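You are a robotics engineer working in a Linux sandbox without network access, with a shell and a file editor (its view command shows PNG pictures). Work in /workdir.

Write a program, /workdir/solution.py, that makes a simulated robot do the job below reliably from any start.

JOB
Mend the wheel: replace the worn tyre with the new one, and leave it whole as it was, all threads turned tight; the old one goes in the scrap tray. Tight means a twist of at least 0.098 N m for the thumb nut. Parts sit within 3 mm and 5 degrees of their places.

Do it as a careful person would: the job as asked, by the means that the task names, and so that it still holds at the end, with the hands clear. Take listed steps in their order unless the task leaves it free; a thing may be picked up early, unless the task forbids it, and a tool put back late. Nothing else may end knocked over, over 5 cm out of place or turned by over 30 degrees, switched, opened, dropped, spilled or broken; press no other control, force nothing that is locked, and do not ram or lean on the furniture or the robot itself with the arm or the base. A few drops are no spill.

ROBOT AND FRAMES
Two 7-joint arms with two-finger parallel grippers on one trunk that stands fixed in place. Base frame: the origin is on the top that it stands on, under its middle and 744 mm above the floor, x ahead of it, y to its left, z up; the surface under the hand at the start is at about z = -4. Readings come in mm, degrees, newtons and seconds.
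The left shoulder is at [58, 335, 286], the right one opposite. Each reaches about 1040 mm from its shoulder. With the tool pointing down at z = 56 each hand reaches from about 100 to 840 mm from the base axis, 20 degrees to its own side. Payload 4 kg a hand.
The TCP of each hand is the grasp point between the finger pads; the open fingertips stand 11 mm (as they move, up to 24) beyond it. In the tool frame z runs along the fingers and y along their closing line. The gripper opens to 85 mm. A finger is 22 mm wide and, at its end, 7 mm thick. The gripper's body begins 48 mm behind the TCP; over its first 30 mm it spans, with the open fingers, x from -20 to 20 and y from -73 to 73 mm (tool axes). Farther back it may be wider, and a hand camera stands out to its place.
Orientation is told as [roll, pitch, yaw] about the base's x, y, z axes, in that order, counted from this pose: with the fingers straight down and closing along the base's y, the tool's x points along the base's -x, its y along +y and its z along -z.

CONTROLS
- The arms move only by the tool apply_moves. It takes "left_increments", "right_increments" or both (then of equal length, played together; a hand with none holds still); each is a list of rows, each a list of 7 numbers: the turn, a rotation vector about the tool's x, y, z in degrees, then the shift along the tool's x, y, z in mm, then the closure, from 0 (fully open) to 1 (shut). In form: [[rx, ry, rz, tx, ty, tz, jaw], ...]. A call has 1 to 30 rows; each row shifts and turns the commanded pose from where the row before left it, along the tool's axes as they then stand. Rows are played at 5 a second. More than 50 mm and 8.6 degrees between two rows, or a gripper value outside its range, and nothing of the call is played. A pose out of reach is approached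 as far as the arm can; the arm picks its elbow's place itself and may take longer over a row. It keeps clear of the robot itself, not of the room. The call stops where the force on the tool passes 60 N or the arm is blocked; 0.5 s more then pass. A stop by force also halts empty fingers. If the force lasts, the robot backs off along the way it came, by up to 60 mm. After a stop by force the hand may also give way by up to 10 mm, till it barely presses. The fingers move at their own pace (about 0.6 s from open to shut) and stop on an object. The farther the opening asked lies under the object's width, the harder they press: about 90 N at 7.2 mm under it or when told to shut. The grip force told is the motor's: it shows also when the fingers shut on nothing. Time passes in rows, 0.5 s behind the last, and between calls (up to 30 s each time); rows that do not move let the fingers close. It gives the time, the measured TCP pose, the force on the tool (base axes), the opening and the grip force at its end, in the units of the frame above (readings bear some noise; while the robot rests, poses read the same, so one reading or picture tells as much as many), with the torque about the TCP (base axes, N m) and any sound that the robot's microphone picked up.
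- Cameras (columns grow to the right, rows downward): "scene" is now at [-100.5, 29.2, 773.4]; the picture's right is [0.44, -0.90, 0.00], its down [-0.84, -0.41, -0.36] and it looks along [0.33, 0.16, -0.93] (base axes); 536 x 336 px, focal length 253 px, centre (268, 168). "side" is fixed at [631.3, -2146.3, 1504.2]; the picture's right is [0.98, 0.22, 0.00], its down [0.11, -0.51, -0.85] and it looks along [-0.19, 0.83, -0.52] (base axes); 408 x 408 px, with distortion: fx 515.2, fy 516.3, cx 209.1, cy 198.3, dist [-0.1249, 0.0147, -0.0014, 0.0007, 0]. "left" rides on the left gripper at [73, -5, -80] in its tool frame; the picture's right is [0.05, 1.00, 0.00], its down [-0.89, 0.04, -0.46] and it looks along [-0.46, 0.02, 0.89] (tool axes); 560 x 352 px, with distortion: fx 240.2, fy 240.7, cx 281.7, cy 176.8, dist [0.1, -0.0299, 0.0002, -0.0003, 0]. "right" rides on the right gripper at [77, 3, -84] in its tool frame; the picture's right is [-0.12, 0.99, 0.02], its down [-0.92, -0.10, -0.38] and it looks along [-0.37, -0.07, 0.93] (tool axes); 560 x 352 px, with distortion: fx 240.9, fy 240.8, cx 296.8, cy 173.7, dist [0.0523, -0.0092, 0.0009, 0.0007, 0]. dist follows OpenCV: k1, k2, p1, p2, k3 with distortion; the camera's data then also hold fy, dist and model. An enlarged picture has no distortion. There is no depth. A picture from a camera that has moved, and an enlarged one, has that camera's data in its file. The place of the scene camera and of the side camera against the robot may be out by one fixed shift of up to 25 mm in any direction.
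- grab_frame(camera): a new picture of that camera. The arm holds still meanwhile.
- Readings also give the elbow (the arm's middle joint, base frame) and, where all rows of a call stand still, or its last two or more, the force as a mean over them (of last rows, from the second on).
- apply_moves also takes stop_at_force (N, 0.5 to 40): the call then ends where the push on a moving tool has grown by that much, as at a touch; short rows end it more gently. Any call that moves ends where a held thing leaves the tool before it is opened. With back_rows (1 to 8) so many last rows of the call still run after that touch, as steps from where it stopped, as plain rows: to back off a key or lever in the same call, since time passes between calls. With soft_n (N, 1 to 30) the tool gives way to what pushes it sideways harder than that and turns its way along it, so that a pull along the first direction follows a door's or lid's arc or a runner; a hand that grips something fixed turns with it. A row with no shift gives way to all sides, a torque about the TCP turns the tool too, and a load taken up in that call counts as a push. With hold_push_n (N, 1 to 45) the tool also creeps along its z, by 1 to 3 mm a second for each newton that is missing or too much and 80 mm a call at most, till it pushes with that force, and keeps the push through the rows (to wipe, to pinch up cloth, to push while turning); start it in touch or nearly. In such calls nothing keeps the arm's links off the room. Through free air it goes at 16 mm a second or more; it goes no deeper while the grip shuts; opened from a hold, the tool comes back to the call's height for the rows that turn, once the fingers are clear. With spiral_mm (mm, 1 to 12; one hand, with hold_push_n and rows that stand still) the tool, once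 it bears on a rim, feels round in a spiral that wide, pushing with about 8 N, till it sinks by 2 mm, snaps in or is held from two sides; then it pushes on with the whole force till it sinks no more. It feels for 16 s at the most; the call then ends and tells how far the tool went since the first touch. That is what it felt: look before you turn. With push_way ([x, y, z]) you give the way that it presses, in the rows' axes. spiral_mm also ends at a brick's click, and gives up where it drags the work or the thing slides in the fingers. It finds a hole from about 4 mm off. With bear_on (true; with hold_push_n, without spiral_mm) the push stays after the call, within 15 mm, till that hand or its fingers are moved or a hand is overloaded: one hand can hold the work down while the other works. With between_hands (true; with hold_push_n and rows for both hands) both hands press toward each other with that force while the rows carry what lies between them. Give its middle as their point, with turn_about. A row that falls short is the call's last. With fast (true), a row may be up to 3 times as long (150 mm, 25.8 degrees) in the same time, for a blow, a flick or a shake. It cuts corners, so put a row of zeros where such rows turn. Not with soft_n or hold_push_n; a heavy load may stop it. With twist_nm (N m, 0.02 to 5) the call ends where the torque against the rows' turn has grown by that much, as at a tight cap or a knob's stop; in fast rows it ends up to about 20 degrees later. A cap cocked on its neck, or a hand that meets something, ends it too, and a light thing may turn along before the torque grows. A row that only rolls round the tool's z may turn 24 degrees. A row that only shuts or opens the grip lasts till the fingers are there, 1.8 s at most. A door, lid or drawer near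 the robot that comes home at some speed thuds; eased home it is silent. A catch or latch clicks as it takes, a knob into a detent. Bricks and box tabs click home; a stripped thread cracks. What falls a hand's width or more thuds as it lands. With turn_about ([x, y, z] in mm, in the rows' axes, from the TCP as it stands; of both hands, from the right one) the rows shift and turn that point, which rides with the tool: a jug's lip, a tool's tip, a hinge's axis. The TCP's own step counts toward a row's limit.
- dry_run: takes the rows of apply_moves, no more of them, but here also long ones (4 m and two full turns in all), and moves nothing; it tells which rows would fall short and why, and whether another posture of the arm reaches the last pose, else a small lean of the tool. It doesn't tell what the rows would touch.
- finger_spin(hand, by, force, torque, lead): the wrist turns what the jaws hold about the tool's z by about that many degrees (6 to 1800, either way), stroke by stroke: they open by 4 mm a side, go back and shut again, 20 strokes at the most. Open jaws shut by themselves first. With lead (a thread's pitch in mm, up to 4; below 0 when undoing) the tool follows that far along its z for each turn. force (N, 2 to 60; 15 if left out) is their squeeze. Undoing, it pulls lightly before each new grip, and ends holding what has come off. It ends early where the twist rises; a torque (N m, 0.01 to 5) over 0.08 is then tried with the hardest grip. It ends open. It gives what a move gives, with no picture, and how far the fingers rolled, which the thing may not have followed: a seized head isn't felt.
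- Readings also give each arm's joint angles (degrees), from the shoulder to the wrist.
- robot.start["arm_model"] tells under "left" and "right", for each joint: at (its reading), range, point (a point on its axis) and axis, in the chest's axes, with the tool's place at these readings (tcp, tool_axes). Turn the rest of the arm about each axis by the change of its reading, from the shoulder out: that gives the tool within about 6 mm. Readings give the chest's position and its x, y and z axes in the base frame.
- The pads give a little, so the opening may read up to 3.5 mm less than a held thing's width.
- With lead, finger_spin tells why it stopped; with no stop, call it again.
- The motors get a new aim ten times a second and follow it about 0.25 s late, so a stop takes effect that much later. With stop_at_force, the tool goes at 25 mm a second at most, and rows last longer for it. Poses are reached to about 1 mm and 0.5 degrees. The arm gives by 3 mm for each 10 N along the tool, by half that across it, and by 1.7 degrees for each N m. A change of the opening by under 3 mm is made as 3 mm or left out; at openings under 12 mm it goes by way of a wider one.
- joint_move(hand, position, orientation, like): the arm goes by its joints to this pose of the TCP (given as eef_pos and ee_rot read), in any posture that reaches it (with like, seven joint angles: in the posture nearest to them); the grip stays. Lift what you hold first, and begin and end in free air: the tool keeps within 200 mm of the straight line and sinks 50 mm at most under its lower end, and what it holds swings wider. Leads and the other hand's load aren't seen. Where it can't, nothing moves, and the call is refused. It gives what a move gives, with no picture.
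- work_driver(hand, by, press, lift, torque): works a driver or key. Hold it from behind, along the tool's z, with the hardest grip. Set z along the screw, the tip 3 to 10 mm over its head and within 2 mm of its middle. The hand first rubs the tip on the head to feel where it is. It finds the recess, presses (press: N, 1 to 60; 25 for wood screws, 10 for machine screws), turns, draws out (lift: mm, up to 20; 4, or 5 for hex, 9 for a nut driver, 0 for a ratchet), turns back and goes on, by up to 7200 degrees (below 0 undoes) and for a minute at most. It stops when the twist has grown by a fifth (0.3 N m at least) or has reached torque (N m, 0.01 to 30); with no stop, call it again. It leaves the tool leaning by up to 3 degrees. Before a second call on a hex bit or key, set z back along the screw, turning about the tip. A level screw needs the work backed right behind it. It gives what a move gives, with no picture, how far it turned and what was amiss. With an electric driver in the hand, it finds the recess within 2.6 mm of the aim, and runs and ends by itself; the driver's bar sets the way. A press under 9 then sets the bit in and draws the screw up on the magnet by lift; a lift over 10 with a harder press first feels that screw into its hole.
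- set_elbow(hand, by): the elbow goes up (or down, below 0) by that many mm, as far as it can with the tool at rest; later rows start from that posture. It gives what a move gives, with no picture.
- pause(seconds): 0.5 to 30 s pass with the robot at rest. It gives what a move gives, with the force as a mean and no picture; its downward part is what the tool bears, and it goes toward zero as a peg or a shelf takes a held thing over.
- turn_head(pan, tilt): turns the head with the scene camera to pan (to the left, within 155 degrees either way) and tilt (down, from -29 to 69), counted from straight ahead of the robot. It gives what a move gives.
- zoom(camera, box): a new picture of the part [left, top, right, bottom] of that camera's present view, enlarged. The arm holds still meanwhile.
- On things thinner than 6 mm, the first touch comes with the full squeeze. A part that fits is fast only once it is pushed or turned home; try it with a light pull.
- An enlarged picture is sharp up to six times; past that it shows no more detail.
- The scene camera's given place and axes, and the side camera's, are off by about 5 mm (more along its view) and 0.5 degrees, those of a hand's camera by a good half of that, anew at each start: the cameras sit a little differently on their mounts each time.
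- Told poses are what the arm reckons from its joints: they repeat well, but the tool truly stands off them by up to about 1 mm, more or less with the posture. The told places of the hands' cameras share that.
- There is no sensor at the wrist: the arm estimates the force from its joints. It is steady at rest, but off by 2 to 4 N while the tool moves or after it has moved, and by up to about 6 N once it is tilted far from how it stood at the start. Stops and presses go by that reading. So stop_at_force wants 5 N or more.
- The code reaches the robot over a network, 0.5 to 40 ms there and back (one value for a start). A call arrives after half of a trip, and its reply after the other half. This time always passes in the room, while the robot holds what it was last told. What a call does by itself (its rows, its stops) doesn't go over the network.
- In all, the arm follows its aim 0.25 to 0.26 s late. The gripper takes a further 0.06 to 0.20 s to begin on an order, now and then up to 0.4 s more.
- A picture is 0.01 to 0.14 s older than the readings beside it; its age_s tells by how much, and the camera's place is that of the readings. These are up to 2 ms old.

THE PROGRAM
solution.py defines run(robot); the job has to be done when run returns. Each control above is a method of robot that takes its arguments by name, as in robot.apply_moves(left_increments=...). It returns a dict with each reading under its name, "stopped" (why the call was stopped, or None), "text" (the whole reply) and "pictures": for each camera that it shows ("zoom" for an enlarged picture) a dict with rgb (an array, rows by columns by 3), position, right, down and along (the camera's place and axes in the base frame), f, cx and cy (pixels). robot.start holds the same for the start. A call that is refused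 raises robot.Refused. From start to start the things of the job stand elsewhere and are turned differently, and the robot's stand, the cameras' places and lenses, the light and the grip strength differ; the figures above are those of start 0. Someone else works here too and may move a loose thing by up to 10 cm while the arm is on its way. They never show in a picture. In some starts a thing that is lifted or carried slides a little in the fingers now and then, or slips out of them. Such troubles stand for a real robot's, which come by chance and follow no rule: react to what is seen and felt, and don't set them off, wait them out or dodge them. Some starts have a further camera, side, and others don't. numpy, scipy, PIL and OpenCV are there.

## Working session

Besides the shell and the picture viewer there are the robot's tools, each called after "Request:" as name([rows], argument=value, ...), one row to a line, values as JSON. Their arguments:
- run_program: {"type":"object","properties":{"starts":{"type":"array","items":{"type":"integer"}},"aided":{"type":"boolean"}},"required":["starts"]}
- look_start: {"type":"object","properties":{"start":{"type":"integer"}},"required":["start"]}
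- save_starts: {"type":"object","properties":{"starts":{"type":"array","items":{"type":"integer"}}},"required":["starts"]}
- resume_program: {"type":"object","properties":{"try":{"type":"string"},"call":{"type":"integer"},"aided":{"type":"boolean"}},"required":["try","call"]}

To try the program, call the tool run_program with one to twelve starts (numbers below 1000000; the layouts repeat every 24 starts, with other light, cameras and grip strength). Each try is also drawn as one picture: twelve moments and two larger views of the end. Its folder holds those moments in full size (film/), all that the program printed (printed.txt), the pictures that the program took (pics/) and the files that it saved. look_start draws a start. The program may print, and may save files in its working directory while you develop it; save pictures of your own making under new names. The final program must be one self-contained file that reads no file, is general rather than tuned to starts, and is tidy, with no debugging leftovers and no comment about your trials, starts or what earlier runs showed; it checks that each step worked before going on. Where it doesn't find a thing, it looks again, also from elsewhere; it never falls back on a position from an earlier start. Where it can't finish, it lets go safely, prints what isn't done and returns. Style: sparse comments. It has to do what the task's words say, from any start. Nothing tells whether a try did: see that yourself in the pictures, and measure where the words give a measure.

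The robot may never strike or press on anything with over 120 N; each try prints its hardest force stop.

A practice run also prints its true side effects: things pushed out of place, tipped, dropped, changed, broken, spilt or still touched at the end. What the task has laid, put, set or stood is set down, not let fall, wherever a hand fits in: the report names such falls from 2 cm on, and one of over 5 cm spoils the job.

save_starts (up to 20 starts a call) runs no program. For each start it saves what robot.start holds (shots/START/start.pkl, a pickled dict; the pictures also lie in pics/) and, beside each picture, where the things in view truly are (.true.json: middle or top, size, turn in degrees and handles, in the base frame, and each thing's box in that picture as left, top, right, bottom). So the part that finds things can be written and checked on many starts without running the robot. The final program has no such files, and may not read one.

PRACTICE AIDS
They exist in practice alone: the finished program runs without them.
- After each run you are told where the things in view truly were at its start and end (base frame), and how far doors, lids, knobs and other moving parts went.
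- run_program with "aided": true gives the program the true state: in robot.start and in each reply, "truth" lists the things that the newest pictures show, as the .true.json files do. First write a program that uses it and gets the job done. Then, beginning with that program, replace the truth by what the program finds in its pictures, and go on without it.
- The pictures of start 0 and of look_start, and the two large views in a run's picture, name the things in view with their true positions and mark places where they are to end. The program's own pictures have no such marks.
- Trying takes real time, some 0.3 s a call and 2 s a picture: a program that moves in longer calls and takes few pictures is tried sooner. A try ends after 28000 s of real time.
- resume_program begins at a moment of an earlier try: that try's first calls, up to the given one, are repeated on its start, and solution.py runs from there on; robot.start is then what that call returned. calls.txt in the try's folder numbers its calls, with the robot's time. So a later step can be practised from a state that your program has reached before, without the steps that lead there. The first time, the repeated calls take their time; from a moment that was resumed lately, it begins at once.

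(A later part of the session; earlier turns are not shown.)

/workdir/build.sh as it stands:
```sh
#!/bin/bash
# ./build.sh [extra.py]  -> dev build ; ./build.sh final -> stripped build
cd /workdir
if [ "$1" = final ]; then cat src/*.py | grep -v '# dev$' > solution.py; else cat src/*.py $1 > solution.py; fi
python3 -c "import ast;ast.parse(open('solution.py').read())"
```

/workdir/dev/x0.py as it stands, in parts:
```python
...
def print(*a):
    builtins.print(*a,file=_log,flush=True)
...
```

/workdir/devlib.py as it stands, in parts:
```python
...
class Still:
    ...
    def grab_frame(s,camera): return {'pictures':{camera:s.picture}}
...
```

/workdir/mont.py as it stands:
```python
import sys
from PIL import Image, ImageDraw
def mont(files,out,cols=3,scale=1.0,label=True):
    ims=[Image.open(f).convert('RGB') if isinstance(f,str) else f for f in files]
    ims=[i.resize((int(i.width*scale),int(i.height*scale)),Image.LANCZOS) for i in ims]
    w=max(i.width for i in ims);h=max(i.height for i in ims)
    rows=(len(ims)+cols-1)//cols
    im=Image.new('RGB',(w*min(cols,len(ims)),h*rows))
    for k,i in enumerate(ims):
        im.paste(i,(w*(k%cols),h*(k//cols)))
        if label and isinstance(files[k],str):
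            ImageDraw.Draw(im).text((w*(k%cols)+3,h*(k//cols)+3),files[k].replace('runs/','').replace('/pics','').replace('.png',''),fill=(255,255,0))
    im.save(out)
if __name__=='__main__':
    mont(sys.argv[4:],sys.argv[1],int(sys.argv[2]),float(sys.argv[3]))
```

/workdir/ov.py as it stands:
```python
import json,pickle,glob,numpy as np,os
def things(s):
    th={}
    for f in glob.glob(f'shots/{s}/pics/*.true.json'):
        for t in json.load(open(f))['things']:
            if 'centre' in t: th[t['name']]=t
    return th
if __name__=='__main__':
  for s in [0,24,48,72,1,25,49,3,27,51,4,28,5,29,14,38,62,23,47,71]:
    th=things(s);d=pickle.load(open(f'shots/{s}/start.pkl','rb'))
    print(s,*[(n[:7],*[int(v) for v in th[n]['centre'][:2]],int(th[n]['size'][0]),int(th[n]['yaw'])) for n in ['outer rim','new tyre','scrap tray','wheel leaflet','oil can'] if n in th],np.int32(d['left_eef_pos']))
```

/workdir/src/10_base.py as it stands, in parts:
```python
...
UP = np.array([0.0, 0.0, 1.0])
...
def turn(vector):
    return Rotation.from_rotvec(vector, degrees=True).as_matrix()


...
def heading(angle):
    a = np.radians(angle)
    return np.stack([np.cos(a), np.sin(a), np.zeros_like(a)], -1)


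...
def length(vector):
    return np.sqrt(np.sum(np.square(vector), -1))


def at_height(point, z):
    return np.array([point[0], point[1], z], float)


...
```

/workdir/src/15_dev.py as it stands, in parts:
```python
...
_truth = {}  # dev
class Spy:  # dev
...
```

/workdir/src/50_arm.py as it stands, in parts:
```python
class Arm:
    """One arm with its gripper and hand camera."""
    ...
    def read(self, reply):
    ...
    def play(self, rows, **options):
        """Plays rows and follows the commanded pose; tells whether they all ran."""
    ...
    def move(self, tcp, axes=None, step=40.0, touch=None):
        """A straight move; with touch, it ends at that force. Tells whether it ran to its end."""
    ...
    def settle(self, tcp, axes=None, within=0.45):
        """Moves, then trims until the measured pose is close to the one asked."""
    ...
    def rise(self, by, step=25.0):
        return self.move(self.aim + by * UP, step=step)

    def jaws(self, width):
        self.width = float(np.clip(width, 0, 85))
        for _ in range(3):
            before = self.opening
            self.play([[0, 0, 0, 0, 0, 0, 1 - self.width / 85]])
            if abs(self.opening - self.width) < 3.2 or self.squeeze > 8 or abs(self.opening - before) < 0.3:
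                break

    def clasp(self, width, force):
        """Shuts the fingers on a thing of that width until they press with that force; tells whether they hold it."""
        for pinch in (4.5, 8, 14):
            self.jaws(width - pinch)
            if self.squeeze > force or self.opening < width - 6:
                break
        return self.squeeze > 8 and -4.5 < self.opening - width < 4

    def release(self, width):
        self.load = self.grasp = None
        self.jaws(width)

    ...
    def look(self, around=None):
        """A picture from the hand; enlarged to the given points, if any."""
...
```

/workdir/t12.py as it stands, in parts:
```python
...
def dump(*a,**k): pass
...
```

View /workdir/m.png

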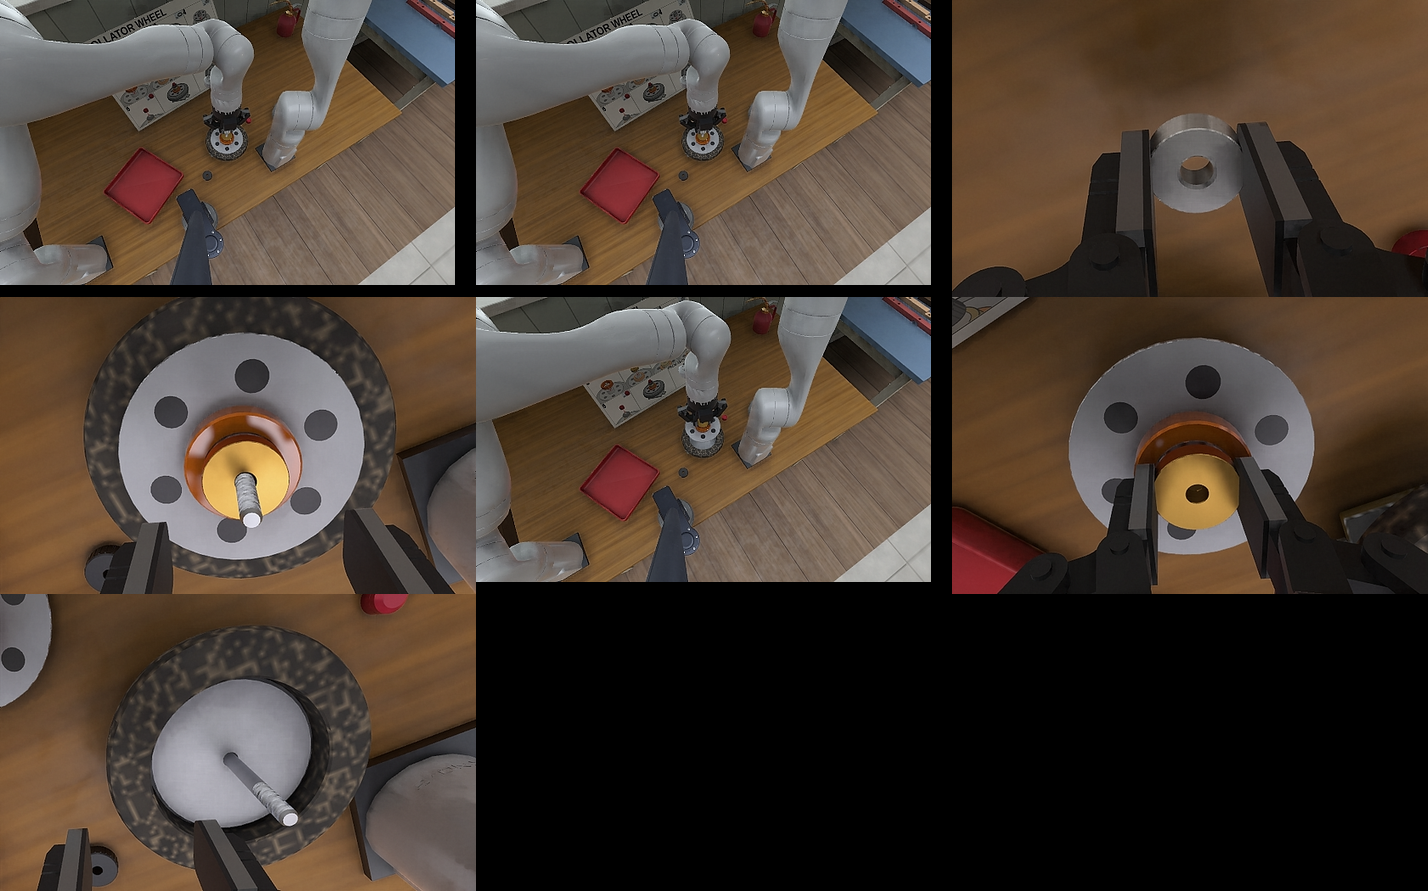

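```bash
cd /workdir && python3 - <<'EOF'
from devlib import *
fs=[f for f in sorted(glob.glob('runs/024_start20/pics/*.png')) if 266<=int(os.path.basename(f).split('_')[0])<=345 and 'scene' not in f][:9]
print(fs)
mont([Image.open(f) for f in fs],'m.png',3,.85)
EOF
```

```text
['runs/024_start20/pics/276_left.png', 'runs/024_start20/pics/277_left.png', 'runs/024_start20/pics/280_left.png', 'runs/024_start20/pics/287_left.png', 'runs/024_start20/pics/290_zoom.png', 'runs/024_start20/pics/294_left.png', 'runs/024_start20/pics/300_zoom.png', 'runs/024_start20/pics/310_zoom.png', 'runs/024_start20/pics/318_zoom.png']
```

View /workdir/m.png

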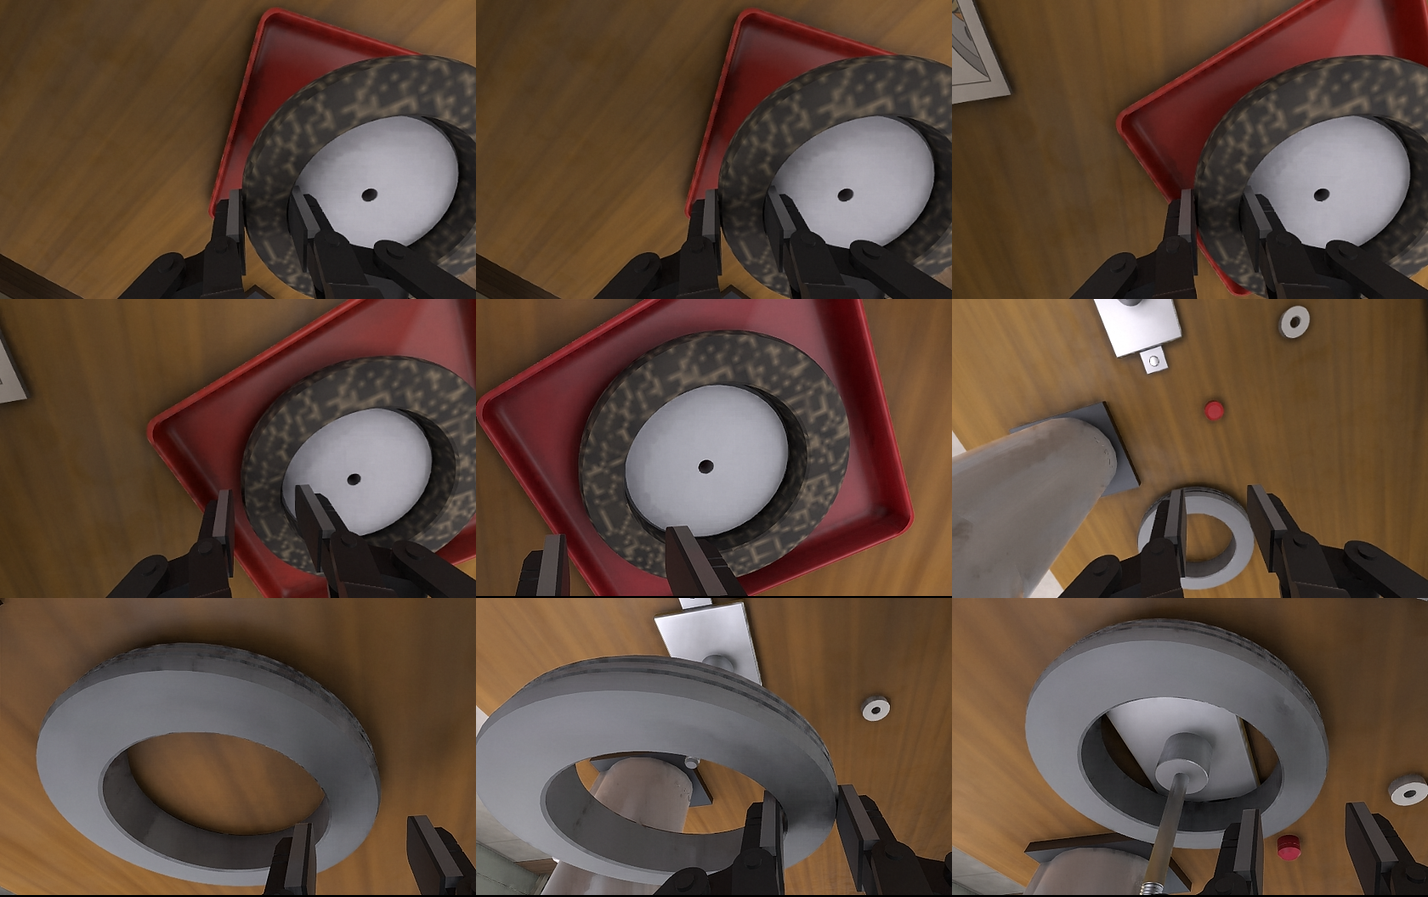

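```bash
cd /workdir && cat dev/e10.py | head -50; for d in runs/018_* runs/024_*; do echo -n "${d#runs/} "; sed -n '/STEP put the worn/,$p' $d/log.txt | grep -m1 -B1 "jaws<clasp\|jaws<pick.*op 2" | sed 's/  */ /g; s/play<[a-z_<]*//; s/ q .*off [0-9]*//' | tr '\n' ' '; grep -h "^adjust\|cap touch" $d/log.txt | sed 's/.*\]//' | tr '\n' ' '; echo; done; sed -n 226,236p runs/024_start20/calls.txt | cut -c1-150
```

```text
def run(robot):
    robot=Spy(robot)
    arms=[Arm(robot,s) for s in SHOULDERS]
    a=max(arms,key=lambda a:abs(a.joints[2]));sg=1 if a.side=='left' else -1
    a.rise(40)
    a.move(a.aim,pointing_down(sg*np.sign(a.joints[6])*90.))
    a.call('set_elbow',by=100);a.call('set_elbow',by=100)
    a.move(a.aim+[60,0,0]);a.call('set_elbow',by=100)
    a.move(a.aim-[100,0,0]);a.call('set_elbow',by=100)
018_start0  . 237 r 538.1  [177.6 201.1 62.8] 107 F [-1.6 -0.2 -0.1] op 38.4 0.1  . 238 r 539.7  [177.6 201.1 62.7] 107 F [-1.3 0. -0.2] op 24.4 78.5  939 0.36 cap touch -3.17 
018_start1  . 232 r 535.5  [ 96.1 110.1 60.1] -135 F [-1. -1.9 2.7] op 40.0 0.0  . 233 r 537.1  [ 96.2 110.1 60.2] -135 F [-0.9 -1.9 2.9] op 25.9 68.6  990 0.24 cap touch -0.28 
018_start10  . 241 r 555.7  [145.1 146.4 63.5] 101 F [0.9 0.7 0.2] op 38.9 0.0  . 242 r 557.5  [144. 147.1 63.6] 100 F [-2.4 3.8 0.1] op 25.2 70.1  958 0.41 cap touch -2.99 
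018_start11  . 213 l 468.7  [ 120.1 -136.3 64.2] 67 F [-1.4 -1.9 1.3] op 38.7 0.1  . 214 l 469.9  [ 120.1 -136.3 64.3] 67 F [-1.3 -1.9 1.5] op 25.2 48.2  959 0.35 cap touch -7.16 
018_start12  . 208 r 479.3  [ 196. -114.1 68.2] 150 F [-0.9 0.6 1.5] op 39.1 0.2  . 209 r 480.9  [ 195.5 -113.9 67.9] 150 F [-1.9 -1.9 1.3] op 25.7 43.3  979 0.26 cap touch -2.71 
018_start3  . 198 l 431.2  [138.3 133.6 69.3] -170 F [ 2. -0.3 0.7] op 38.7 0.1  . 199 l 432.9  [138.4 133.7 69.2] -170 F [-0.2 0.3 0.3] op 25.6 69.5  949 0.22 cap touch 0.11 
018_start4  . 223 l 504.7  [146.1 -88.6 63.8] 132 F [-0.6 0.2 1.1] op 38.0 0.0  . 224 l 506.3  [146.3 -87.7 63.8] 133 F [-0.7 -0.1 0.9] op 24.8 60.2  926 0.24 cap touch -4.62 
018_start5 
018_start6  . 214 l 483.5  [ 172.1 -147.1 57.5] 7 F [-0.1 -2. -0.6] op 38.5 0.0  . 215 l 485.1  [ 172.2 -147.1 57.5] 7 F [-0.1 -1.9 -0.4] op 25.2 45.6  949 0.38 cap touch -2.65 
018_start7  . 214 l 474.2  [155. -58.5 61.7] 162 F [-0.1 -0.9 -0.5] op 37.7 0.1  . 215 l 475.9  [154.8 -58.5 61.8] 163 F [-0.4 -0.8 -0.6] op 24.8 91.6  937 0.3 cap touch -0.35 
018_start8  . 231 r 509.7  [ 83.4 204. 61.9] 60 F [ 0.6 -0.4 0. ] op 37.9 0.0  . 232 r 511.4  [ 83.5 203.6 61.6] 60 F [ 0.7 -0.5 0.3] op 24.7 93.7  936 0.24 cap touch -1.43 
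018_start9  946 0.34 cap touch -4.98 
024_start0  . 225 r 515.8  [177.2 201.7 62.9] 108 F [-0.9 0. 0.6] op 38.7 0.2  . 226 r 516.9  [177.1 201.7 63. ] 108 F [-1.2 0. 0.8] op 24.8 43.3  942 0.34 cap touch -2.6 
024_start1  . 224 r 509.5  [ 95.4 108.6 58.4] -135 F [-0.4 -1.4 2.8] op 40.0 0.0  . 225 r 511.2  [ 95.3 108.7 58.5] -135 F [-0.6 -1.3 2.9] op 25.9 34.6  1001 0.22 cap touch 1.69 
024_start10  . 245 l 572.9  [108.4 89.7 63.4] -165 F [-0.9 -0.7 0.7] op 38.9 0.1  . 246 l 574.0  [107.1 89.9 63.2] -165 F [-3.4 -0.1 -1.6] op 25.5 35.1  968 0.34 cap touch -1.4 
024_start14  . 203 r 432.2  [113.4 151.6 60.8] 27 F [-0.9 1.4 2.2] op 40.0 0.1  . 204 r 433.3  [113.5 151.4 60.7] 27 F [0.3 1.4 2. ] op 26.0 20.5  998 0.28 cap touch 1.31 
024_start15  . 208 l 469.4  [241.4 180.3 67.1] -143 F [-1.6 1.3 0.8] op 37.6 0.1  . 209 l 470.5  [240. 179.3 66.5] -142 F [-3.7 -3.2 1.1] op 24.8 42.6  942 0.3 cap touch -1.1 
024_start16  . 238 r 546.3  [217.9 149.8 59.4] 22 F [0.6 1.6 1.3] op 39.3 0.1  . 239 r 547.4  [217.5 149.7 59.3] 22 F [-0.3 1.1 0.7] op 25.2 14.9  965 0.22 cap touch 0.06 
024_start18  . 225 r 516.2  [193.1 144.9 64.5] -138 F [ 0. -0.2 0.2] op 38.8 0.0  . 226 r 517.1  [193.7 145.5 64.7] -138 F [0. 0.2 0.5] op 24.8 45.3  958 0.21 cap touch -3.24 
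024_start19  . 244 r 572.4  [161.3 217.2 61.3] 163 F [-0.3 1. 0.1] op 39.7 0.0  . 245 r 573.3  [161.3 217.1 61.2] 163 F [ 0. -0.2 -0.6] op 25.5 12.1  984 0.37 cap touch 0.37 
024_start20  . 230 l 528.4  [ 198.3 -146.1 59.4] 160 F [0.7 0.3 3.2] op 38.5 0.1  . 231 l 529.5  [ 198. -146. 58.5] 160 F [-1. 1.1 0.1] op 25.2 13.2  961 0.2 cap touch -2.31 
024_start21  . 223 r 483.7  [ 159.9 -129.3 64.9] 172 F [0.4 0.2 1.6] op 39.6 0.0  . 224 r 484.8  [ 159.4 -129.2 64.9] 173 F [-1.4 0.3 1.6] op 26.1 29.4  992 0.19 cap touch -0.14 
024_start5  942 0.34 cap touch -0.64 
024_start9  . 218 r 502.7  [ 89.6 -124.4 63.6] -172 F [ 0.1 -0.4 1.5] op 38.9 0.0  . 219 r 503.8  [ 88.8 -125.1 63.4] -173 F [-2. -1.4 1.7] op 25.2 16.3  946 0.35 cap touch -5.32 
226 523.0 s apply_moves
227 523.0 s zoom
228 523.8 s apply_moves
229 527.7 s apply_moves
230 528.4 s apply_moves
231 529.5 s apply_moves
232 530.2 s apply_moves
233 531.5 s apply_moves
234 535.6 s apply_moves
235 538.1 s apply_moves
236 540.4 s apply_moves
```

```bash
cd /workdir && cat > dev/e11.py <<'EOF'
def run(robot):
    robot=Spy(robot)
    a=Arm(robot,'left');a.width=38.6
    p=a.tcp.copy()
    def st(tag):
        a.look();print(tag,*[(n[:5],np.round(_truth[n]['centre'],1).tolist(),_truth[n].get('tilt')) for n in ('worn tyre','inner rim') if n in _truth],a.tcp[2],a.force.round(1),a.opening,a.squeeze)
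    st('start')
    for z in (66,63,61,59.4,58,61,63,66):
        a.move(at_height(p,z),step=8);a.settle(at_height(p,z));f=a.force[2]
        a.clasp(25.6,36);a.rise(20,5);st(f'z{z} f{f}')
        a.move(at_height(p,z),step=4);a.release(38.6);a.rise(20,8);st('   rel')
EOF
./build.sh dev/e11.py
```

```text
(no output)
```

Request:
resume_program(try="024_start20", call=228, aided=true)

```text
start 20: the program crashed; ended at 524 s after 0 calls; force stops 0; side effects: none; picture: runs/025_start20/film.png
truly, at the start (base frame, mm): new tyre middle [157.0, -474.0, 4.0], turned -177.0 degrees; outer rim middle [177.0, -202.0, 53.0], turned -90.0 degrees; reflector ring middle [177.0, -202.0, 58.0], turned -90.0 degrees; flanged bush middle [177.0, -202.0, 68.0], turned -90.0 degrees; thumb nut middle [177.0, -202.0, 89.0], turned -90.0 degrees; axle cap middle [177.0, -202.0, 102.0], turned -90.0 degrees; worn tyre middle [177.0, -202.0, 36.0], turned -90.0 degrees; scrap tray top [194.0, 104.0, -4.0], turned -62.0 degrees; wheel leaflet middle [518.0, -163.0, 134.0], turned -84.0 degrees; oil can middle [530.0, -691.0, 79.0], turned -91.0 degrees
truly, at the end (base frame, mm): inner rim middle [177.0, -202.0, 27.0], turned -90.0 degrees; new tyre middle [157.0, -474.0, 4.0], turned -177.0 degrees; outer rim middle [310.0, -88.0, 6.0], turned -89.0 degrees; reflector ring middle [310.0, -88.0, 12.0], turned -89.0 degrees; flanged bush middle [310.0, -88.0, 21.0], turned -89.0 degrees; axle spacer middle [310.0, -267.0, -4.0], turned -88.0 degrees; thumb nut middle [114.0, -87.0, -3.0], turned 56.0 degrees; axle cap middle [221.0, -322.0, -1.0], turned -150.0 degrees; worn tyre middle [177.0, -202.0, 36.0], turned -90.0 degrees; scrap tray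 top [194.0, 104.0, -4.0], turned -62.0 degrees; scrap tray middle [194.0, 104.0, 4.0], turned -62.0 degrees; wheel leaflet middle [518.0, -163.0, 134.0], turned -84.0 degrees; oil can middle [530.0, -691.0, 79.0], turned -91.0 degrees
Traceback (most recent call last):
  File "solution.py", line 1978, in run
    a=Arm(robot,'left');a.width=38.6
  File "solution.py", line 855, in __init__
    self.lens = View(robot.start["pictures"][side])
                     ~~~~~~~~~~~~~~~~~~~~~~~^^^^^^
KeyError: 'left'
```

```bash
cd /workdir && sed -i "s/    a=Arm(robot,'left');a.width=38.6/    robot.start=dict(robot.start,pictures=robot.grab_frame(camera='left')['pictures']);a=Arm(robot,'left');a.width=38.6/" dev/e11.py && ./build.sh dev/e11.py
```

```text
(no output)
```

Request:
resume_program(try="024_start20", call=228, aided=true)

```text
start 20: the program ran to its end; ended at 611 s after 99 calls; force stops 0; side effects: none; picture: runs/026_start20/film.png
truly, at the start (base frame, mm): new tyre middle [157.0, -474.0, 4.0], turned -177.0 degrees; outer rim middle [177.0, -202.0, 53.0], turned -90.0 degrees; reflector ring middle [177.0, -202.0, 58.0], turned -90.0 degrees; flanged bush middle [177.0, -202.0, 68.0], turned -90.0 degrees; thumb nut middle [177.0, -202.0, 89.0], turned -90.0 degrees; axle cap middle [177.0, -202.0, 102.0], turned -90.0 degrees; worn tyre middle [177.0, -202.0, 36.0], turned -90.0 degrees; scrap tray top [194.0, 104.0, -4.0], turned -62.0 degrees; wheel leaflet middle [518.0, -163.0, 134.0], turned -84.0 degrees; oil can middle [530.0, -691.0, 79.0], turned -91.0 degrees
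truly, at the end (base frame, mm): inner rim middle [177.0, -202.0, 27.0], turned -89.0 degrees; new tyre middle [157.0, -474.0, 4.0], turned -177.0 degrees; outer rim middle [310.0, -88.0, 6.0], turned -89.0 degrees; reflector ring middle [310.0, -88.0, 12.0], turned -89.0 degrees; flanged bush middle [310.0, -88.0, 21.0], turned -89.0 degrees; axle spacer middle [310.0, -267.0, -4.0], turned -88.0 degrees; thumb nut middle [114.0, -87.0, -3.0], turned 56.0 degrees; axle cap middle [221.0, -322.0, -1.0], turned -150.0 degrees; worn tyre middle [178.0, -202.0, 36.0], turned -89.0 degrees; scrap tray top [194.0, 104.0, -4.0], turned -62.0 degrees; scrap tray middle [194.0, 104.0, 4.0], turned -62.0 degrees; wheel leaflet middle [518.0, -163.0, 134.0], turned -84.0 degrees; oil can middle [530.0, -691.0, 79.0], turned -91.0 degrees
start ('worn ', [177.0, -202.0, 36.0], 0) ('inner', [177.0, -202.0, 27.0], 0) 135.7 [-1.5  0.   1.4] 38.5 0.0
z66 f1.3 ('worn ', [178.0, -201.0, 56.0], 0) ('inner', [177.0, -201.0, 27.0], 0) 86.6 [-1.8  0.6 -1.8] 24.8 33.0
   rel ('worn ', [178.0, -202.0, 36.0], 0) ('inner', [177.0, -202.0, 27.0], 0) 86.1 [-2.2  0.3  1.6] 38.8 0.1
z63 f2.6 ('worn ', [178.0, -202.0, 56.0], 0) ('inner', [177.0, -202.0, 47.0], 0) 83.2 [-1.2 -0.1 -1.6] 24.8 33.9
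   rel ('worn ', [178.0, -202.0, 36.0], 0) ('inner', [177.0, -202.0, 27.0], 0) 83.8 [-2.2  0.2 -0.4] 38.5 0.1
z61 f1.1 ('worn ', [178.0, -202.0, 56.0], 0) ('inner', [177.0, -201.0, 48.0], 0) 81.2 [ 0.1  2.  -1.6] 24.8 33.0
   rel ('worn ', [178.0, -202.0, 36.0], 0) ('inner', [177.0, -201.0, 27.0], 0) 81.9 [-0.6 -1.1  0.6] 38.5 0.2
z59.4 f4.8 ('worn ', [178.0, -202.0, 57.0], 1) ('inner', [177.0, -202.0, 47.0], 1) 78.2 [ 0.1  2.  -0.6] 24.8 34.0
   rel ('worn ', [178.0, -202.0, 36.0], 0) ('inner', [177.0, -202.0, 27.0], 0) 79.6 [-1.1 -0.6  1.5] 38.5 0.0
z58 f5.2 ('worn ', [177.0, -202.0, 55.0], 3) ('inner', [177.0, -202.0, 46.0], 3) 75.1 [ 2.3  2.3 -2.8] 25.2 33.1
   rel ('worn ', [177.0, -202.0, 36.0], 0) ('inner', [177.0, -202.0, 27.0], 0) 77.8 [ 0.2  0.1 -0.1] 38.5 0.1
z61 f1.2 ('worn ', [178.0, -201.0, 56.0], 0) ('inner', [177.0, -201.0, 47.0], 0) 81.3 [-0.5 -0.6 -1.6] 24.8 33.8
   rel ('worn ', [178.0, -202.0, 36.0], 0) ('inner', [177.0, -202.0, 27.0], 0) 81.0 [-0.7  1.5 -0.6] 38.5 0.0
z63 f1.1 ('worn ', [178.0, -202.0, 55.0], 0) ('inner', [178.0, -202.0, 46.0], 0) 82.4 [ 0.2  0.7 -1.6] 24.8 33.6
   rel ('worn ', [178.0, -202.0, 36.0], 0) ('inner', [177.0, -202.0, 27.0], 0) 83.2 [0.1 0.7 0.7] 38.5 0.0
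z66 f0.9 ('worn ', [178.0, -201.0, 55.0], 0) ('inner', [177.0, -201.0, 46.0], 0) 85.9 [ 0.   0.6 -2.3] 24.8 33.5
   rel ('worn ', [178.0, -202.0, 36.0], 0) ('inner', [177.0, -202.0, 27.0], 0) 86.9 [-0.5 -0.7 -1.2] 38.8 0.0
```

```bash
cd /workdir && cat > dev/e11.py <<'EOF'
def run(robot):
    robot=Spy(robot)
    robot.start=dict(robot.start,pictures=robot.grab_frame(camera='left')['pictures']);a=Arm(robot,'left');a.width=38.6
    p=a.tcp.copy();A=a.aim_axes;hub=np.array([177.3,-201.7,23.])
    def st(tag):
        a.look();print(tag,*[(_truth[n]['centre'][2],_truth[n].get('tilt')) for n in ('worn tyre','inner rim') if n in _truth],a.force.round(1),np.round(a.reply['left_torque'],2),a.sound,end=' | ')
    z=62;q=at_height(p,z);out=at_height(q-hub,0);out/=length(out);ax=np.cross(out,UP)
    for how in 'slow slow fast fast near6 near12 far6 far12 up6 up12 twist crawl side'.split():
        a.move(q,A,step=8);a.settle(q)
        a.clasp(25.6,36)
        if how=='slow': a.rise(20,5)
        if how=='crawl': a.rise(20,.7)
        if how=='fast': a.rise(45,49)
        if how=='side': a.move(q+4*out);st('');a.rise(20,5)
        if how[:4]=='near':
            R=turn(ax*int(how[4:]));piv=hub-54*out;a.move(piv+R@(q-piv),R@A,step=3);st('');a.rise(15,5)
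        if how[:3]=='far':
            R=turn(-ax*int(how[3:]));piv=hub+54*out;a.move(piv+R@(q-piv),R@A,step=1);st('');a.rise(15,5)
        if how[:2]=='up':
            a.rise(18,5);st('');R=turn(a.aim_axes[:,1]*int(how[2:]));piv=hub+25*UP;a.move(piv+R@(a.aim-piv),R@A,step=1)
        if how=='twist':
            R=turn(UP*15);a.move(hub+R@(q-hub)+15*UP,R@A,step=3)
        st(how);print()
        a.move(q+22*UP,A,step=4);a.move(q,step=4);a.release(38.6);a.rise(20,8)
EOF
./build.sh dev/e11.py
```

```text
(no output)
```

Request:
resume_program(try="024_start20", call=228, aided=true)

```text
start 20: the program ran to its end; ended at 691 s after 169 calls; force stops 0; side effects: the hand isn't clear of wheel tyre old; picture: runs/027_start20/film.png
truly, at the start (base frame, mm): new tyre middle [157.0, -474.0, 4.0], turned -177.0 degrees; outer rim middle [177.0, -202.0, 53.0], turned -90.0 degrees; reflector ring middle [177.0, -202.0, 58.0], turned -90.0 degrees; flanged bush middle [177.0, -202.0, 68.0], turned -90.0 degrees; thumb nut middle [177.0, -202.0, 89.0], turned -90.0 degrees; axle cap middle [177.0, -202.0, 102.0], turned -90.0 degrees; worn tyre middle [177.0, -202.0, 36.0], turned -90.0 degrees; scrap tray top [194.0, 104.0, -4.0], turned -62.0 degrees; wheel leaflet middle [518.0, -163.0, 134.0], turned -84.0 degrees; oil can middle [530.0, -691.0, 79.0], turned -91.0 degrees
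truly, at the end (base frame, mm): inner rim middle [177.0, -201.0, 27.0], turned -88.0 degrees; new tyre middle [157.0, -474.0, 4.0], turned -177.0 degrees; outer rim middle [310.0, -88.0, 6.0], turned -89.0 degrees; reflector ring middle [310.0, -88.0, 12.0], turned -89.0 degrees; flanged bush middle [310.0, -88.0, 21.0], turned -89.0 degrees; axle spacer middle [310.0, -267.0, -4.0], turned -88.0 degrees; thumb nut middle [114.0, -87.0, -3.0], turned 56.0 degrees; axle cap middle [221.0, -322.0, -1.0], turned -150.0 degrees; worn tyre middle [178.0, -201.0, 36.0], turned -88.0 degrees; scrap tray top [194.0, 104.0, -4.0], turned -62.0 degrees; scrap tray middle [194.0, 104.0, 4.0], turned -62.0 degrees; wheel leaflet middle [518.0, -163.0, 134.0], turned -84.0 degrees; oil can middle [530.0, -691.0, 79.0], turned -91.0 degrees
slow (56.0, 0) (27.0, 0) [-1.6  0.7 -1.4] [-0.08 -0.14 -0.01]  | 
slow (55.0, 0) (46.0, 0) [-0.8 -0.7 -2.9] [ 0.35 -0.16 -0.02]  | 
fast (82.0, 0) (73.0, 0) [-1.6  0.3 -2.2] [-0.06 -0.18 -0.05]  | 
fast (81.0, 0) (72.0, 0) [ 1.1  0.1 -1.4] [0.02 0.13 0.  ]  | 
 (39.0, 6) (30.0, 6) [ 0.2 -0.3 -6.5] [ 0.11  0.29 -0.09]  | near6 (54.0, 6) (43.0, 4) [-0.8 -1.4 -4.9] [ 0.34 -0.01 -0.18]  | 
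 (49.0, 11) (27.0, 0) [-0.7  7.1  0.7] [-0.51  0.2  -0.22]  | near12 (62.0, 12) (27.0, 0) [-0.4  0.7 -2.2] [-0.11  0.   -0.11]  | 
 (42.0, 6) (27.0, 0) [-1.6  1.3  1.3] [-0.07 -0.2  -0.03]  | far6 (58.0, 6) (27.0, 0) [-0.3  0.2 -1.2] [-0.04  0.02 -0.02]  | 
 (47.0, 12) (27.0, 1) [-1.  -0.2  0.6] [ 0.08 -0.07  0.03]  | far12 (62.0, 12) (27.0, 0) [ 0.1 -1.5 -0.9] [ 0.33  0.13 -0.07]  | 
 (54.0, 0) (27.0, 0) [-0.3 -0.8 -0.8] [ 0.17 -0.03  0.01]  | up6 (54.0, 6) (27.0, 0) [ 0.2  0.2 -0.9] [-0.01  0.09 -0.02]  | 
 (54.0, 0) (27.0, 0) [-0.7 -0.5 -1.8] [ 0.06 -0.04 -0.07]  | up12 (55.0, 12) (27.0, 0) [ 0.3  0.7 -1.1] [ 0.    0.18 -0.13]  | 
twist (51.0, 0) (42.0, 0) [0.2 4.  0.9] [-0.05  0.34 -0.26]  | 
crawl (56.0, 0) (47.0, 0) [ 0.4 -0.1 -1.2] [ 0.02  0.15 -0.04]  | 
 (36.0, 0) (27.0, 0) [-2.7 -5.2  2.6] [-0.09 -0.09  0.15]  | side (55.0, 0) (46.0, 0) [-1.4 -5.3 -2.3] [-0.14  0.17 -0.04]  |
```

```bash
cd /workdir && cat > dev/e11.py <<'EOF'
def run(robot):
    robot=Spy(robot)
    robot.start=dict(robot.start,pictures=robot.grab_frame(camera='left')['pictures']);a=Arm(robot,'left');a.width=38.6
    p=a.tcp.copy();A=a.aim_axes;hub=np.array([177.3,-201.7,23.])
    def st(tag):
        v=a.look();print(tag,*[(_truth[n]['centre'][2],_truth[n].get('tilt')) for n in ('worn tyre','inner rim') if n in _truth],a.force.round(0),end=' | ')
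        dump('inner',view=v,truth=dict(_truth))
        return _truth['inner rim']['centre'][2]>29
    z=62;q=at_height(p,z);out=at_height(q-hub,0);out/=length(out);ax=np.cross(out,UP)
    def peel(deg,lift=0):
        R=turn(-ax*deg);piv=hub-(-54)*out*-1+lift*UP;t=piv+R@(q+lift*UP-piv)
        if t[2]<q[2]+lift: R=R.T;t=piv+R@(q+lift*UP-piv)
        a.move(t,R@A,step=2)
    for k in range(14):
        a.move(q,A,step=8);a.settle(q)
        a.clasp(25.6,36)
        a.rise(16,5)
        if st(f'{k}'):
            if k%2: a.move(q,step=4);peel(8);st('peel')
            else: peel(8,16);st('air')
            a.rise(15,5);st('')
        print()
        a.move(q+30*UP,A,step=4);a.move(q,step=4);a.release(38.6);a.rise(20,8)
EOF
./build.sh dev/e11.py; python3 -c "
from devlib import *
out=np.array([1.,0,0]);ax=np.cross(out,UP);q=np.array([60,0,39.])
for n,R,piv in (('near',turn(ax*6),-54*out),('far',turn(-ax*6),54*out)): print(n,piv+R@(q-piv)-q, 'opposite edge',piv+R@(-60*out-piv)+60*out)"
```

```text
near [-4.7  0.  11.7] opposite edge [ 0.03  0.   -0.63]
far [ 4.04  0.   -0.84] opposite edge [ 0.62  0.   11.92]
```

```bash
cd /workdir && python3 - <<'EOF'
s=open('dev/e11.py').read()
a=s.index("        R=turn(-ax*deg)");b=s.index("        a.move(t,R@A")
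s=s[:a]+"        R=turn(-ax*deg);piv=hub+54*out+lift*UP;t=piv+R@(q+lift*UP-piv)+1.5*UP\n"+s[b:]
s=s.replace("a.move(t,R@A,step=2)","a.move(t,R@A,step=1)")
open('dev/e11.py','w').write(s)
EOF
./build.sh dev/e11.py
```

```text
(no output)
```

Request:
resume_program(try="024_start20", call=228, aided=true)

```text
start 20: the program ran to its end; ended at 738 s after 220 calls; force stops 0; side effects: the hand isn't clear of wheel tyre old; picture: runs/028_start20/film.png
truly, at the start (base frame, mm): new tyre middle [157.0, -474.0, 4.0], turned -177.0 degrees; outer rim middle [177.0, -202.0, 53.0], turned -90.0 degrees; reflector ring middle [177.0, -202.0, 58.0], turned -90.0 degrees; flanged bush middle [177.0, -202.0, 68.0], turned -90.0 degrees; thumb nut middle [177.0, -202.0, 89.0], turned -90.0 degrees; axle cap middle [177.0, -202.0, 102.0], turned -90.0 degrees; worn tyre middle [177.0, -202.0, 36.0], turned -90.0 degrees; scrap tray top [194.0, 104.0, -4.0], turned -62.0 degrees; wheel leaflet middle [518.0, -163.0, 134.0], turned -84.0 degrees; oil can middle [530.0, -691.0, 79.0], turned -91.0 degrees
truly, at the end (base frame, mm): inner rim middle [177.0, -202.0, 27.0], turned -86.0 degrees; new tyre middle [157.0, -474.0, 4.0], turned -177.0 degrees; outer rim middle [310.0, -88.0, 6.0], turned -89.0 degrees; reflector ring middle [310.0, -88.0, 12.0], turned -89.0 degrees; flanged bush middle [310.0, -88.0, 21.0], turned -89.0 degrees; axle spacer middle [310.0, -267.0, -4.0], turned -88.0 degrees; thumb nut middle [114.0, -87.0, -3.0], turned 56.0 degrees; axle cap middle [221.0, -322.0, -1.0], turned -150.0 degrees; worn tyre middle [178.0, -202.0, 36.0], turned -86.0 degrees; scrap tray top [194.0, 104.0, -4.0], turned -62.0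 degrees; scrap tray middle [194.0, 104.0, 4.0], turned -62.0 degrees; wheel leaflet middle [518.0, -163.0, 134.0], turned -84.0 degrees; oil can middle [530.0, -691.0, 79.0], turned -91.0 degrees
0 (52.0, 0) (27.0, 0) [-2.  1. -1.] | 
1 (51.0, 0) (42.0, 0) [ 2.  1. -0.] | peel (40.0, 6) (31.0, 6) [-4. -8. -8.] |  (59.0, 7) (27.0, 0) [-1.  0. -1.] | 
2 (52.0, 0) (27.0, 0) [ 0.  0. -1.] | 
3 (52.0, 0) (43.0, 0) [-0.  0.  0.] | peel (44.0, 7) (32.0, 4) [-3. -3. -2.] |  (60.0, 8) (46.0, 2) [-1.  0. -2.] | 
4 (52.0, 0) (27.0, 0) [ 0. -1. -0.] | 
5 (52.0, 0) (27.0, 0) [-1.  1. -2.] | 
6 (53.0, 0) (44.0, 0) [-1. -1. -2.] | air (57.0, 7) (48.0, 6) [-3. -8. -6.] |  (76.0, 8) (27.0, 0) [-0.  1. -2.] | 
7 (53.0, 0) (44.0, 0) [ 0. -1. -3.] | peel (41.0, 6) (32.0, 6) [-1. -3. -6.] |  (51.0, 5) (42.0, 5) [ -2.  -9. -14.] | 
8 (52.0, 0) (43.0, 0) [ 0.  0. -2.] | air (56.0, 6) (48.0, 6) [-3. -7. -5.] |  (67.0, 5) (58.0, 5) [ -1. -10. -14.] | 
9 (51.0, 0) (42.0, 0) [-1. -0. -1.] | peel (40.0, 6) (31.0, 6) [-2. -6. -7.] |  (51.0, 5) (42.0, 5) [ -3.  -8. -13.] | 
10 (52.0, 0) (43.0, 0) [ 0. -0. -2.] | air (56.0, 6) (47.0, 6) [-2. -7. -6.] |  (67.0, 5) (58.0, 5) [ -3.  -6. -12.] | 
11 (51.0, 0) (42.0, 0) [-1. -4. -2.] | peel (40.0, 6) (32.0, 6) [-0. -4. -6.] |  (52.0, 5) (43.0, 5) [ -2.  -7. -10.] | 
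12 (52.0, 0) (43.0, 0) [-2. -1. -1.] | air (56.0, 6) (47.0, 6) [-0. -8. -6.] |  (68.0, 5) (59.0, 5) [ -2.  -9. -11.] | 
13 (52.0, 0) (43.0, 0) [-0.  0. -2.] | peel (41.0, 6) (32.0, 6) [-1. -8. -8.] |  (59.0, 7) (47.0, 4) [-2. -2. -2.] |
```

```bash
cd /workdir && cat > dev/e11.py <<'EOF'
def run(robot):
    robot=Spy(robot)
    robot.start=dict(robot.start,pictures=robot.grab_frame(camera='left')['pictures']);a=Arm(robot,'left');a.width=38.6
    p=a.tcp.copy();A=a.aim_axes;hub=np.array([177.3,-201.7,23.])
    def st(tag):
        v=a.look();s=_truth['inner rim']['centre'][2]>29;print(tag,'STUCK' if s else 'free',*a.force.round().astype(int),a.sound,end=' | ');a.sound=''
        return s
    z=64;q=at_height(p,z);out=at_height(q-hub,0);out/=length(out);ax=np.cross(out,UP)
    def free():
        for deg in (6,9,12,15):
            R=turn(ax*deg);piv=hub+16*UP;a.move(piv+R@(q+16*UP-piv),R@A,step=1)
            if not st(f'{deg}'): break
        a.rise(12,5);a.move(q+30*UP,A,step=4)
    a.move(q,A,step=8);a.settle(q);a.clasp(25.6,36);a.rise(16,5);st('first');print()
    for dz,rel,side in [(3,0,0),(3,1,0),(3,1,0),(3,1,0),(1.5,0,0),(1.5,1,0),(0,0,0),(0,0,0),(-1,0,0),(-3,0,0),(-3,0,0),(3,0,3),(3,0,-3),(3,1,0),(3,1,0),(0,1,0),(0,1,0),(-3,1,0)]:
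        a.move(q+(dz+3)*UP,step=4);a.settle(q+dz*UP) if dz>=0 else a.move(q+dz*UP,step=1);f=a.force[2]
        if side: a.move(a.aim+side*out,step=1);a.move(a.aim-side*out,step=1)
        if rel: a.release(38.6);a.settle(q);a.clasp(25.6,36)
        a.move(q+16*UP,step=5)
        if st(f'dz{dz} rel{rel} side{side} f{f}'): free()
        print()
    a.move(q,step=4);a.release(38.6);a.rise(50,8)
EOF
./build.sh dev/e11.py
```

```text
(no output)
```

Request:
resume_program(try="024_start20", call=228, aided=true)

```text
start 20: the program ran to its end; ended at 731 s after 230 calls; force stops 0; side effects: none; picture: runs/029_start20/film.png
truly, at the start (base frame, mm): new tyre middle [157.0, -474.0, 4.0], turned -177.0 degrees; outer rim middle [177.0, -202.0, 53.0], turned -90.0 degrees; reflector ring middle [177.0, -202.0, 58.0], turned -90.0 degrees; flanged bush middle [177.0, -202.0, 68.0], turned -90.0 degrees; thumb nut middle [177.0, -202.0, 89.0], turned -90.0 degrees; axle cap middle [177.0, -202.0, 102.0], turned -90.0 degrees; worn tyre middle [177.0, -202.0, 36.0], turned -90.0 degrees; scrap tray top [194.0, 104.0, -4.0], turned -62.0 degrees; wheel leaflet middle [518.0, -163.0, 134.0], turned -84.0 degrees; oil can middle [530.0, -691.0, 79.0], turned -91.0 degrees
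truly, at the end (base frame, mm): inner rim middle [177.0, -202.0, 27.0], turned -84.0 degrees; new tyre middle [157.0, -474.0, 4.0], turned -177.0 degrees; outer rim middle [310.0, -88.0, 6.0], turned -89.0 degrees; reflector ring middle [310.0, -88.0, 12.0], turned -89.0 degrees; flanged bush middle [310.0, -88.0, 21.0], turned -89.0 degrees; axle spacer middle [310.0, -267.0, -4.0], turned -88.0 degrees; thumb nut middle [114.0, -87.0, -3.0], turned 56.0 degrees; axle cap middle [221.0, -322.0, -1.0], turned -150.0 degrees; worn tyre middle [177.0, -202.0, 36.0], turned -87.0 degrees; scrap tray top [194.0, 104.0, -4.0], turned -62.0 degrees; scrap tray middle [194.0, 104.0, 4.0], turned -62.0 degrees; wheel leaflet middle [518.0, -163.0, 134.0], turned -84.0 degrees; oil can middle [530.0, -691.0, 79.0], turned -91.0 degrees
first STUCK 0 0 -1  | 
dz3 rel0 side0 f0.1 STUCK 1 0 0  | 6 STUCK -1 3 2  | 9 STUCK 1 6 5  | 12 STUCK -1 4 4  | 15 STUCK 0 7 10  | 
dz3 rel1 side0 f-1.3 STUCK 1 2 -3  | 6 STUCK 1 5 -4  | 9 STUCK 1 7 3  | 12 STUCK 0 8 4  | 15 STUCK 2 9 6  | 
dz3 rel1 side0 f22.6 free 0 1 -1  | 
dz3 rel1 side0 f-2.8 free 1 0 -3  | 
dz1.5 rel0 side0 f0.8 free 0 0 -2  | 
dz1.5 rel1 side0 f-0.2 STUCK 0 1 0  | 6 STUCK 2 5 0  | 9 STUCK -1 4 2  | 12 STUCK 0 8 3  | 15 STUCK -1 1 6  | 
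dz0 rel0 side0 f1.6 STUCK -1 2 -2  | 6 STUCK 0 1 -3  | 9 STUCK -2 4 2  | 12 STUCK -1 8 5  | 15 STUCK -2 2 5  | 
dz0 rel0 side0 f0.3 free -2 1 0  | 
dz-1 rel0 side0 f1.7 STUCK -1 1 -1  | 6 STUCK -1 6 1  | 9 STUCK 0 5 3  | 12 STUCK 0 8 5  | 15 STUCK -2 8 8  | 
dz-3 rel0 side0 f16.1 free -2 0 1  | 
dz-3 rel0 side0 f6.3 STUCK -1 4 -1  | 6 STUCK -2 5 -2  | 9 STUCK -1 9 5  | 12 STUCK 0 6 6  | 15 STUCK 0 0 4  | 
dz3 rel0 side3 f24.6 free 0 0 1  | 
dz3 rel0 side-3 f21.5 free -1 -1 -2  | 
dz3 rel1 side0 f21.7 free -1 -1 -2  | 
dz3 rel1 side0 f-0.1 free -2 -1 0  | 
dz0 rel1 side0 f0.9 free 2 0 -1  | 
dz0 rel1 side0 f11.9 free -2 1 0  | 
dz-3 rel1 side0 f13.8 free 1 -1 0  |
```

```bash
cd /workdir && cat > dev/e11.py <<'EOF'
def run(robot):
    robot=Spy(robot)
    robot.start=dict(robot.start,pictures=robot.grab_frame(camera='left')['pictures']);a=Arm(robot,'left');a.width=38.6
    p=a.tcp.copy();A=a.aim_axes;hub=np.array([177.3,-201.7,23.])
    def st():
        v=a.look();s=_truth['inner rim']['centre'][2]>29;print('S' if s else '-',end='')
        return s
    z=63;q=at_height(p,z);out=at_height(q-hub,0);out/=length(out);ax=np.cross(out,UP)
    def path(pts):
        rows=[];b=a.aim
        for t in pts: rows.append([0,0,0,*(a.aim_axes.T@(t-b)).tolist(),1-a.width/85]);b=t
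        a.play(rows)
    for how in 'plain out in left right press jerk helix aircircle'.split():
      print(how,end=' ')
      for k in range(5):
        a.move(q+3*UP,step=4);a.settle(q);a.release(38.6);a.settle(q);a.jaws(10)
        if how in 'out in left right'.split():
            a.move(q+2*{'out':out,'in':-out,'left':ax,'right':-ax}[how],step=1)
        if how=='press': a.move(q-6*UP,step=1)
        if how=='helix': path([q+(1.5*heading(60.*j)+0.25*j*UP) for j in range(24)])
        if how=='jerk': a.move(q-4*UP,step=1);a.rise(45,49)
        else: a.move(at_height(a.aim,z+16),step=5)
        if st() and how=='aircircle':
            path([q+16*UP+3*heading(30.*j) for j in range(13)]);print('>',end='');st()
        a.move(q+16*UP,step=5)
      print()
    a.move(q,step=4);a.release(38.6);a.rise(50,8)
EOF
./build.sh dev/e11.py
```

```text
(no output)
```

Request:
resume_program(try="024_start20", call=228, aided=true)

```text
start 20: the program ran to its end; ended at 1003 s after 521 calls; force stops 0; side effects: none; picture: runs/030_start20/film.png
truly, at the start (base frame, mm): new tyre middle [157.0, -474.0, 4.0], turned -177.0 degrees; outer rim middle [177.0, -202.0, 53.0], turned -90.0 degrees; reflector ring middle [177.0, -202.0, 58.0], turned -90.0 degrees; flanged bush middle [177.0, -202.0, 68.0], turned -90.0 degrees; thumb nut middle [177.0, -202.0, 89.0], turned -90.0 degrees; axle cap middle [177.0, -202.0, 102.0], turned -90.0 degrees; worn tyre middle [177.0, -202.0, 36.0], turned -90.0 degrees; scrap tray top [194.0, 104.0, -4.0], turned -62.0 degrees; wheel leaflet middle [518.0, -163.0, 134.0], turned -84.0 degrees; oil can middle [530.0, -691.0, 79.0], turned -91.0 degrees
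truly, at the end (base frame, mm): inner rim middle [177.0, -202.0, 27.0], turned -95.0 degrees; new tyre middle [157.0, -474.0, 4.0], turned -177.0 degrees; outer rim middle [310.0, -88.0, 6.0], turned -89.0 degrees; reflector ring middle [310.0, -88.0, 12.0], turned -89.0 degrees; flanged bush middle [310.0, -88.0, 21.0], turned -89.0 degrees; axle spacer middle [310.0, -267.0, -4.0], turned -88.0 degrees; thumb nut middle [114.0, -87.0, -3.0], turned 56.0 degrees; axle cap middle [221.0, -322.0, -1.0], turned -150.0 degrees; worn tyre middle [178.0, -202.0, 36.0], turned -95.0 degrees; scrap tray top [194.0, 104.0, -4.0], turned -62.0 degrees; scrap tray middle [194.0, 104.0, 4.0], turned -62.0 degrees; wheel leaflet middle [518.0, -163.0, 134.0], turned -84.0 degrees; oil can middle [530.0, -691.0, 79.0], turned -91.0 degrees
plain SSSS-
out SSSSS
in S-SSS
left SSSSS
right SSSSS
press SSSSS
jerk SSSSS
helix SSSSS
aircircle S>SS>SS>SS>SS>S
```

```bash
cd /workdir && cat > dev/e11.py <<'EOF'
def run(robot):
    robot=Spy(robot)
    robot.start=dict(robot.start,pictures=robot.grab_frame(camera='left')['pictures']);a=Arm(robot,'left');a.width=38.6
    p=a.tcp.copy();A=a.aim_axes;hub=np.array([177.3,-201.7,23.])
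    def st():
        v=a.look();s=_truth['inner rim']['centre'][2]>29;print('S' if s else '-',end='')
        return s
    print([k for k in robot.grab_frame(camera='left')['truth'] if 'inner' in k['name'] or 'worn' in k['name']])
    for ang,w,z,dr in [(0,21,63,0),(0,21,68,0),(0,10,70,0),(5,10,63,0),(10,10,63,0),(15,10,63,0),(30,10,63,0),(-30,10,63,0),(-60,10,63,0),(0,10,63,1.5),(0,10,63,-1.5),(0,10,63,-3)]:
      R=turn(ang*UP);q=at_height(hub+R@(p-hub)*(1+dr/60),z);print(ang,w,z,dr,end=' ')
      a.move(q+8*UP,R@A,step=8)
      for k in range(4):
        a.settle(q);a.jaws(w)
        a.move(at_height(a.aim,z+16),step=5)
        st()
        a.move(q+3*UP,step=4);a.settle(q);a.release(38.6)
      a.move(at_height(q,85));print(' ',_truth['inner rim'].get('turn'),_truth['worn tyre'].get('turn'))
    a.move(at_height(hub,100)-A[:,0]*75,A);a.look(hub+10*UP+55*heading(np.arange(0.,360,30)))
EOF
./build.sh dev/e11.py
```

```text
(no output)
```

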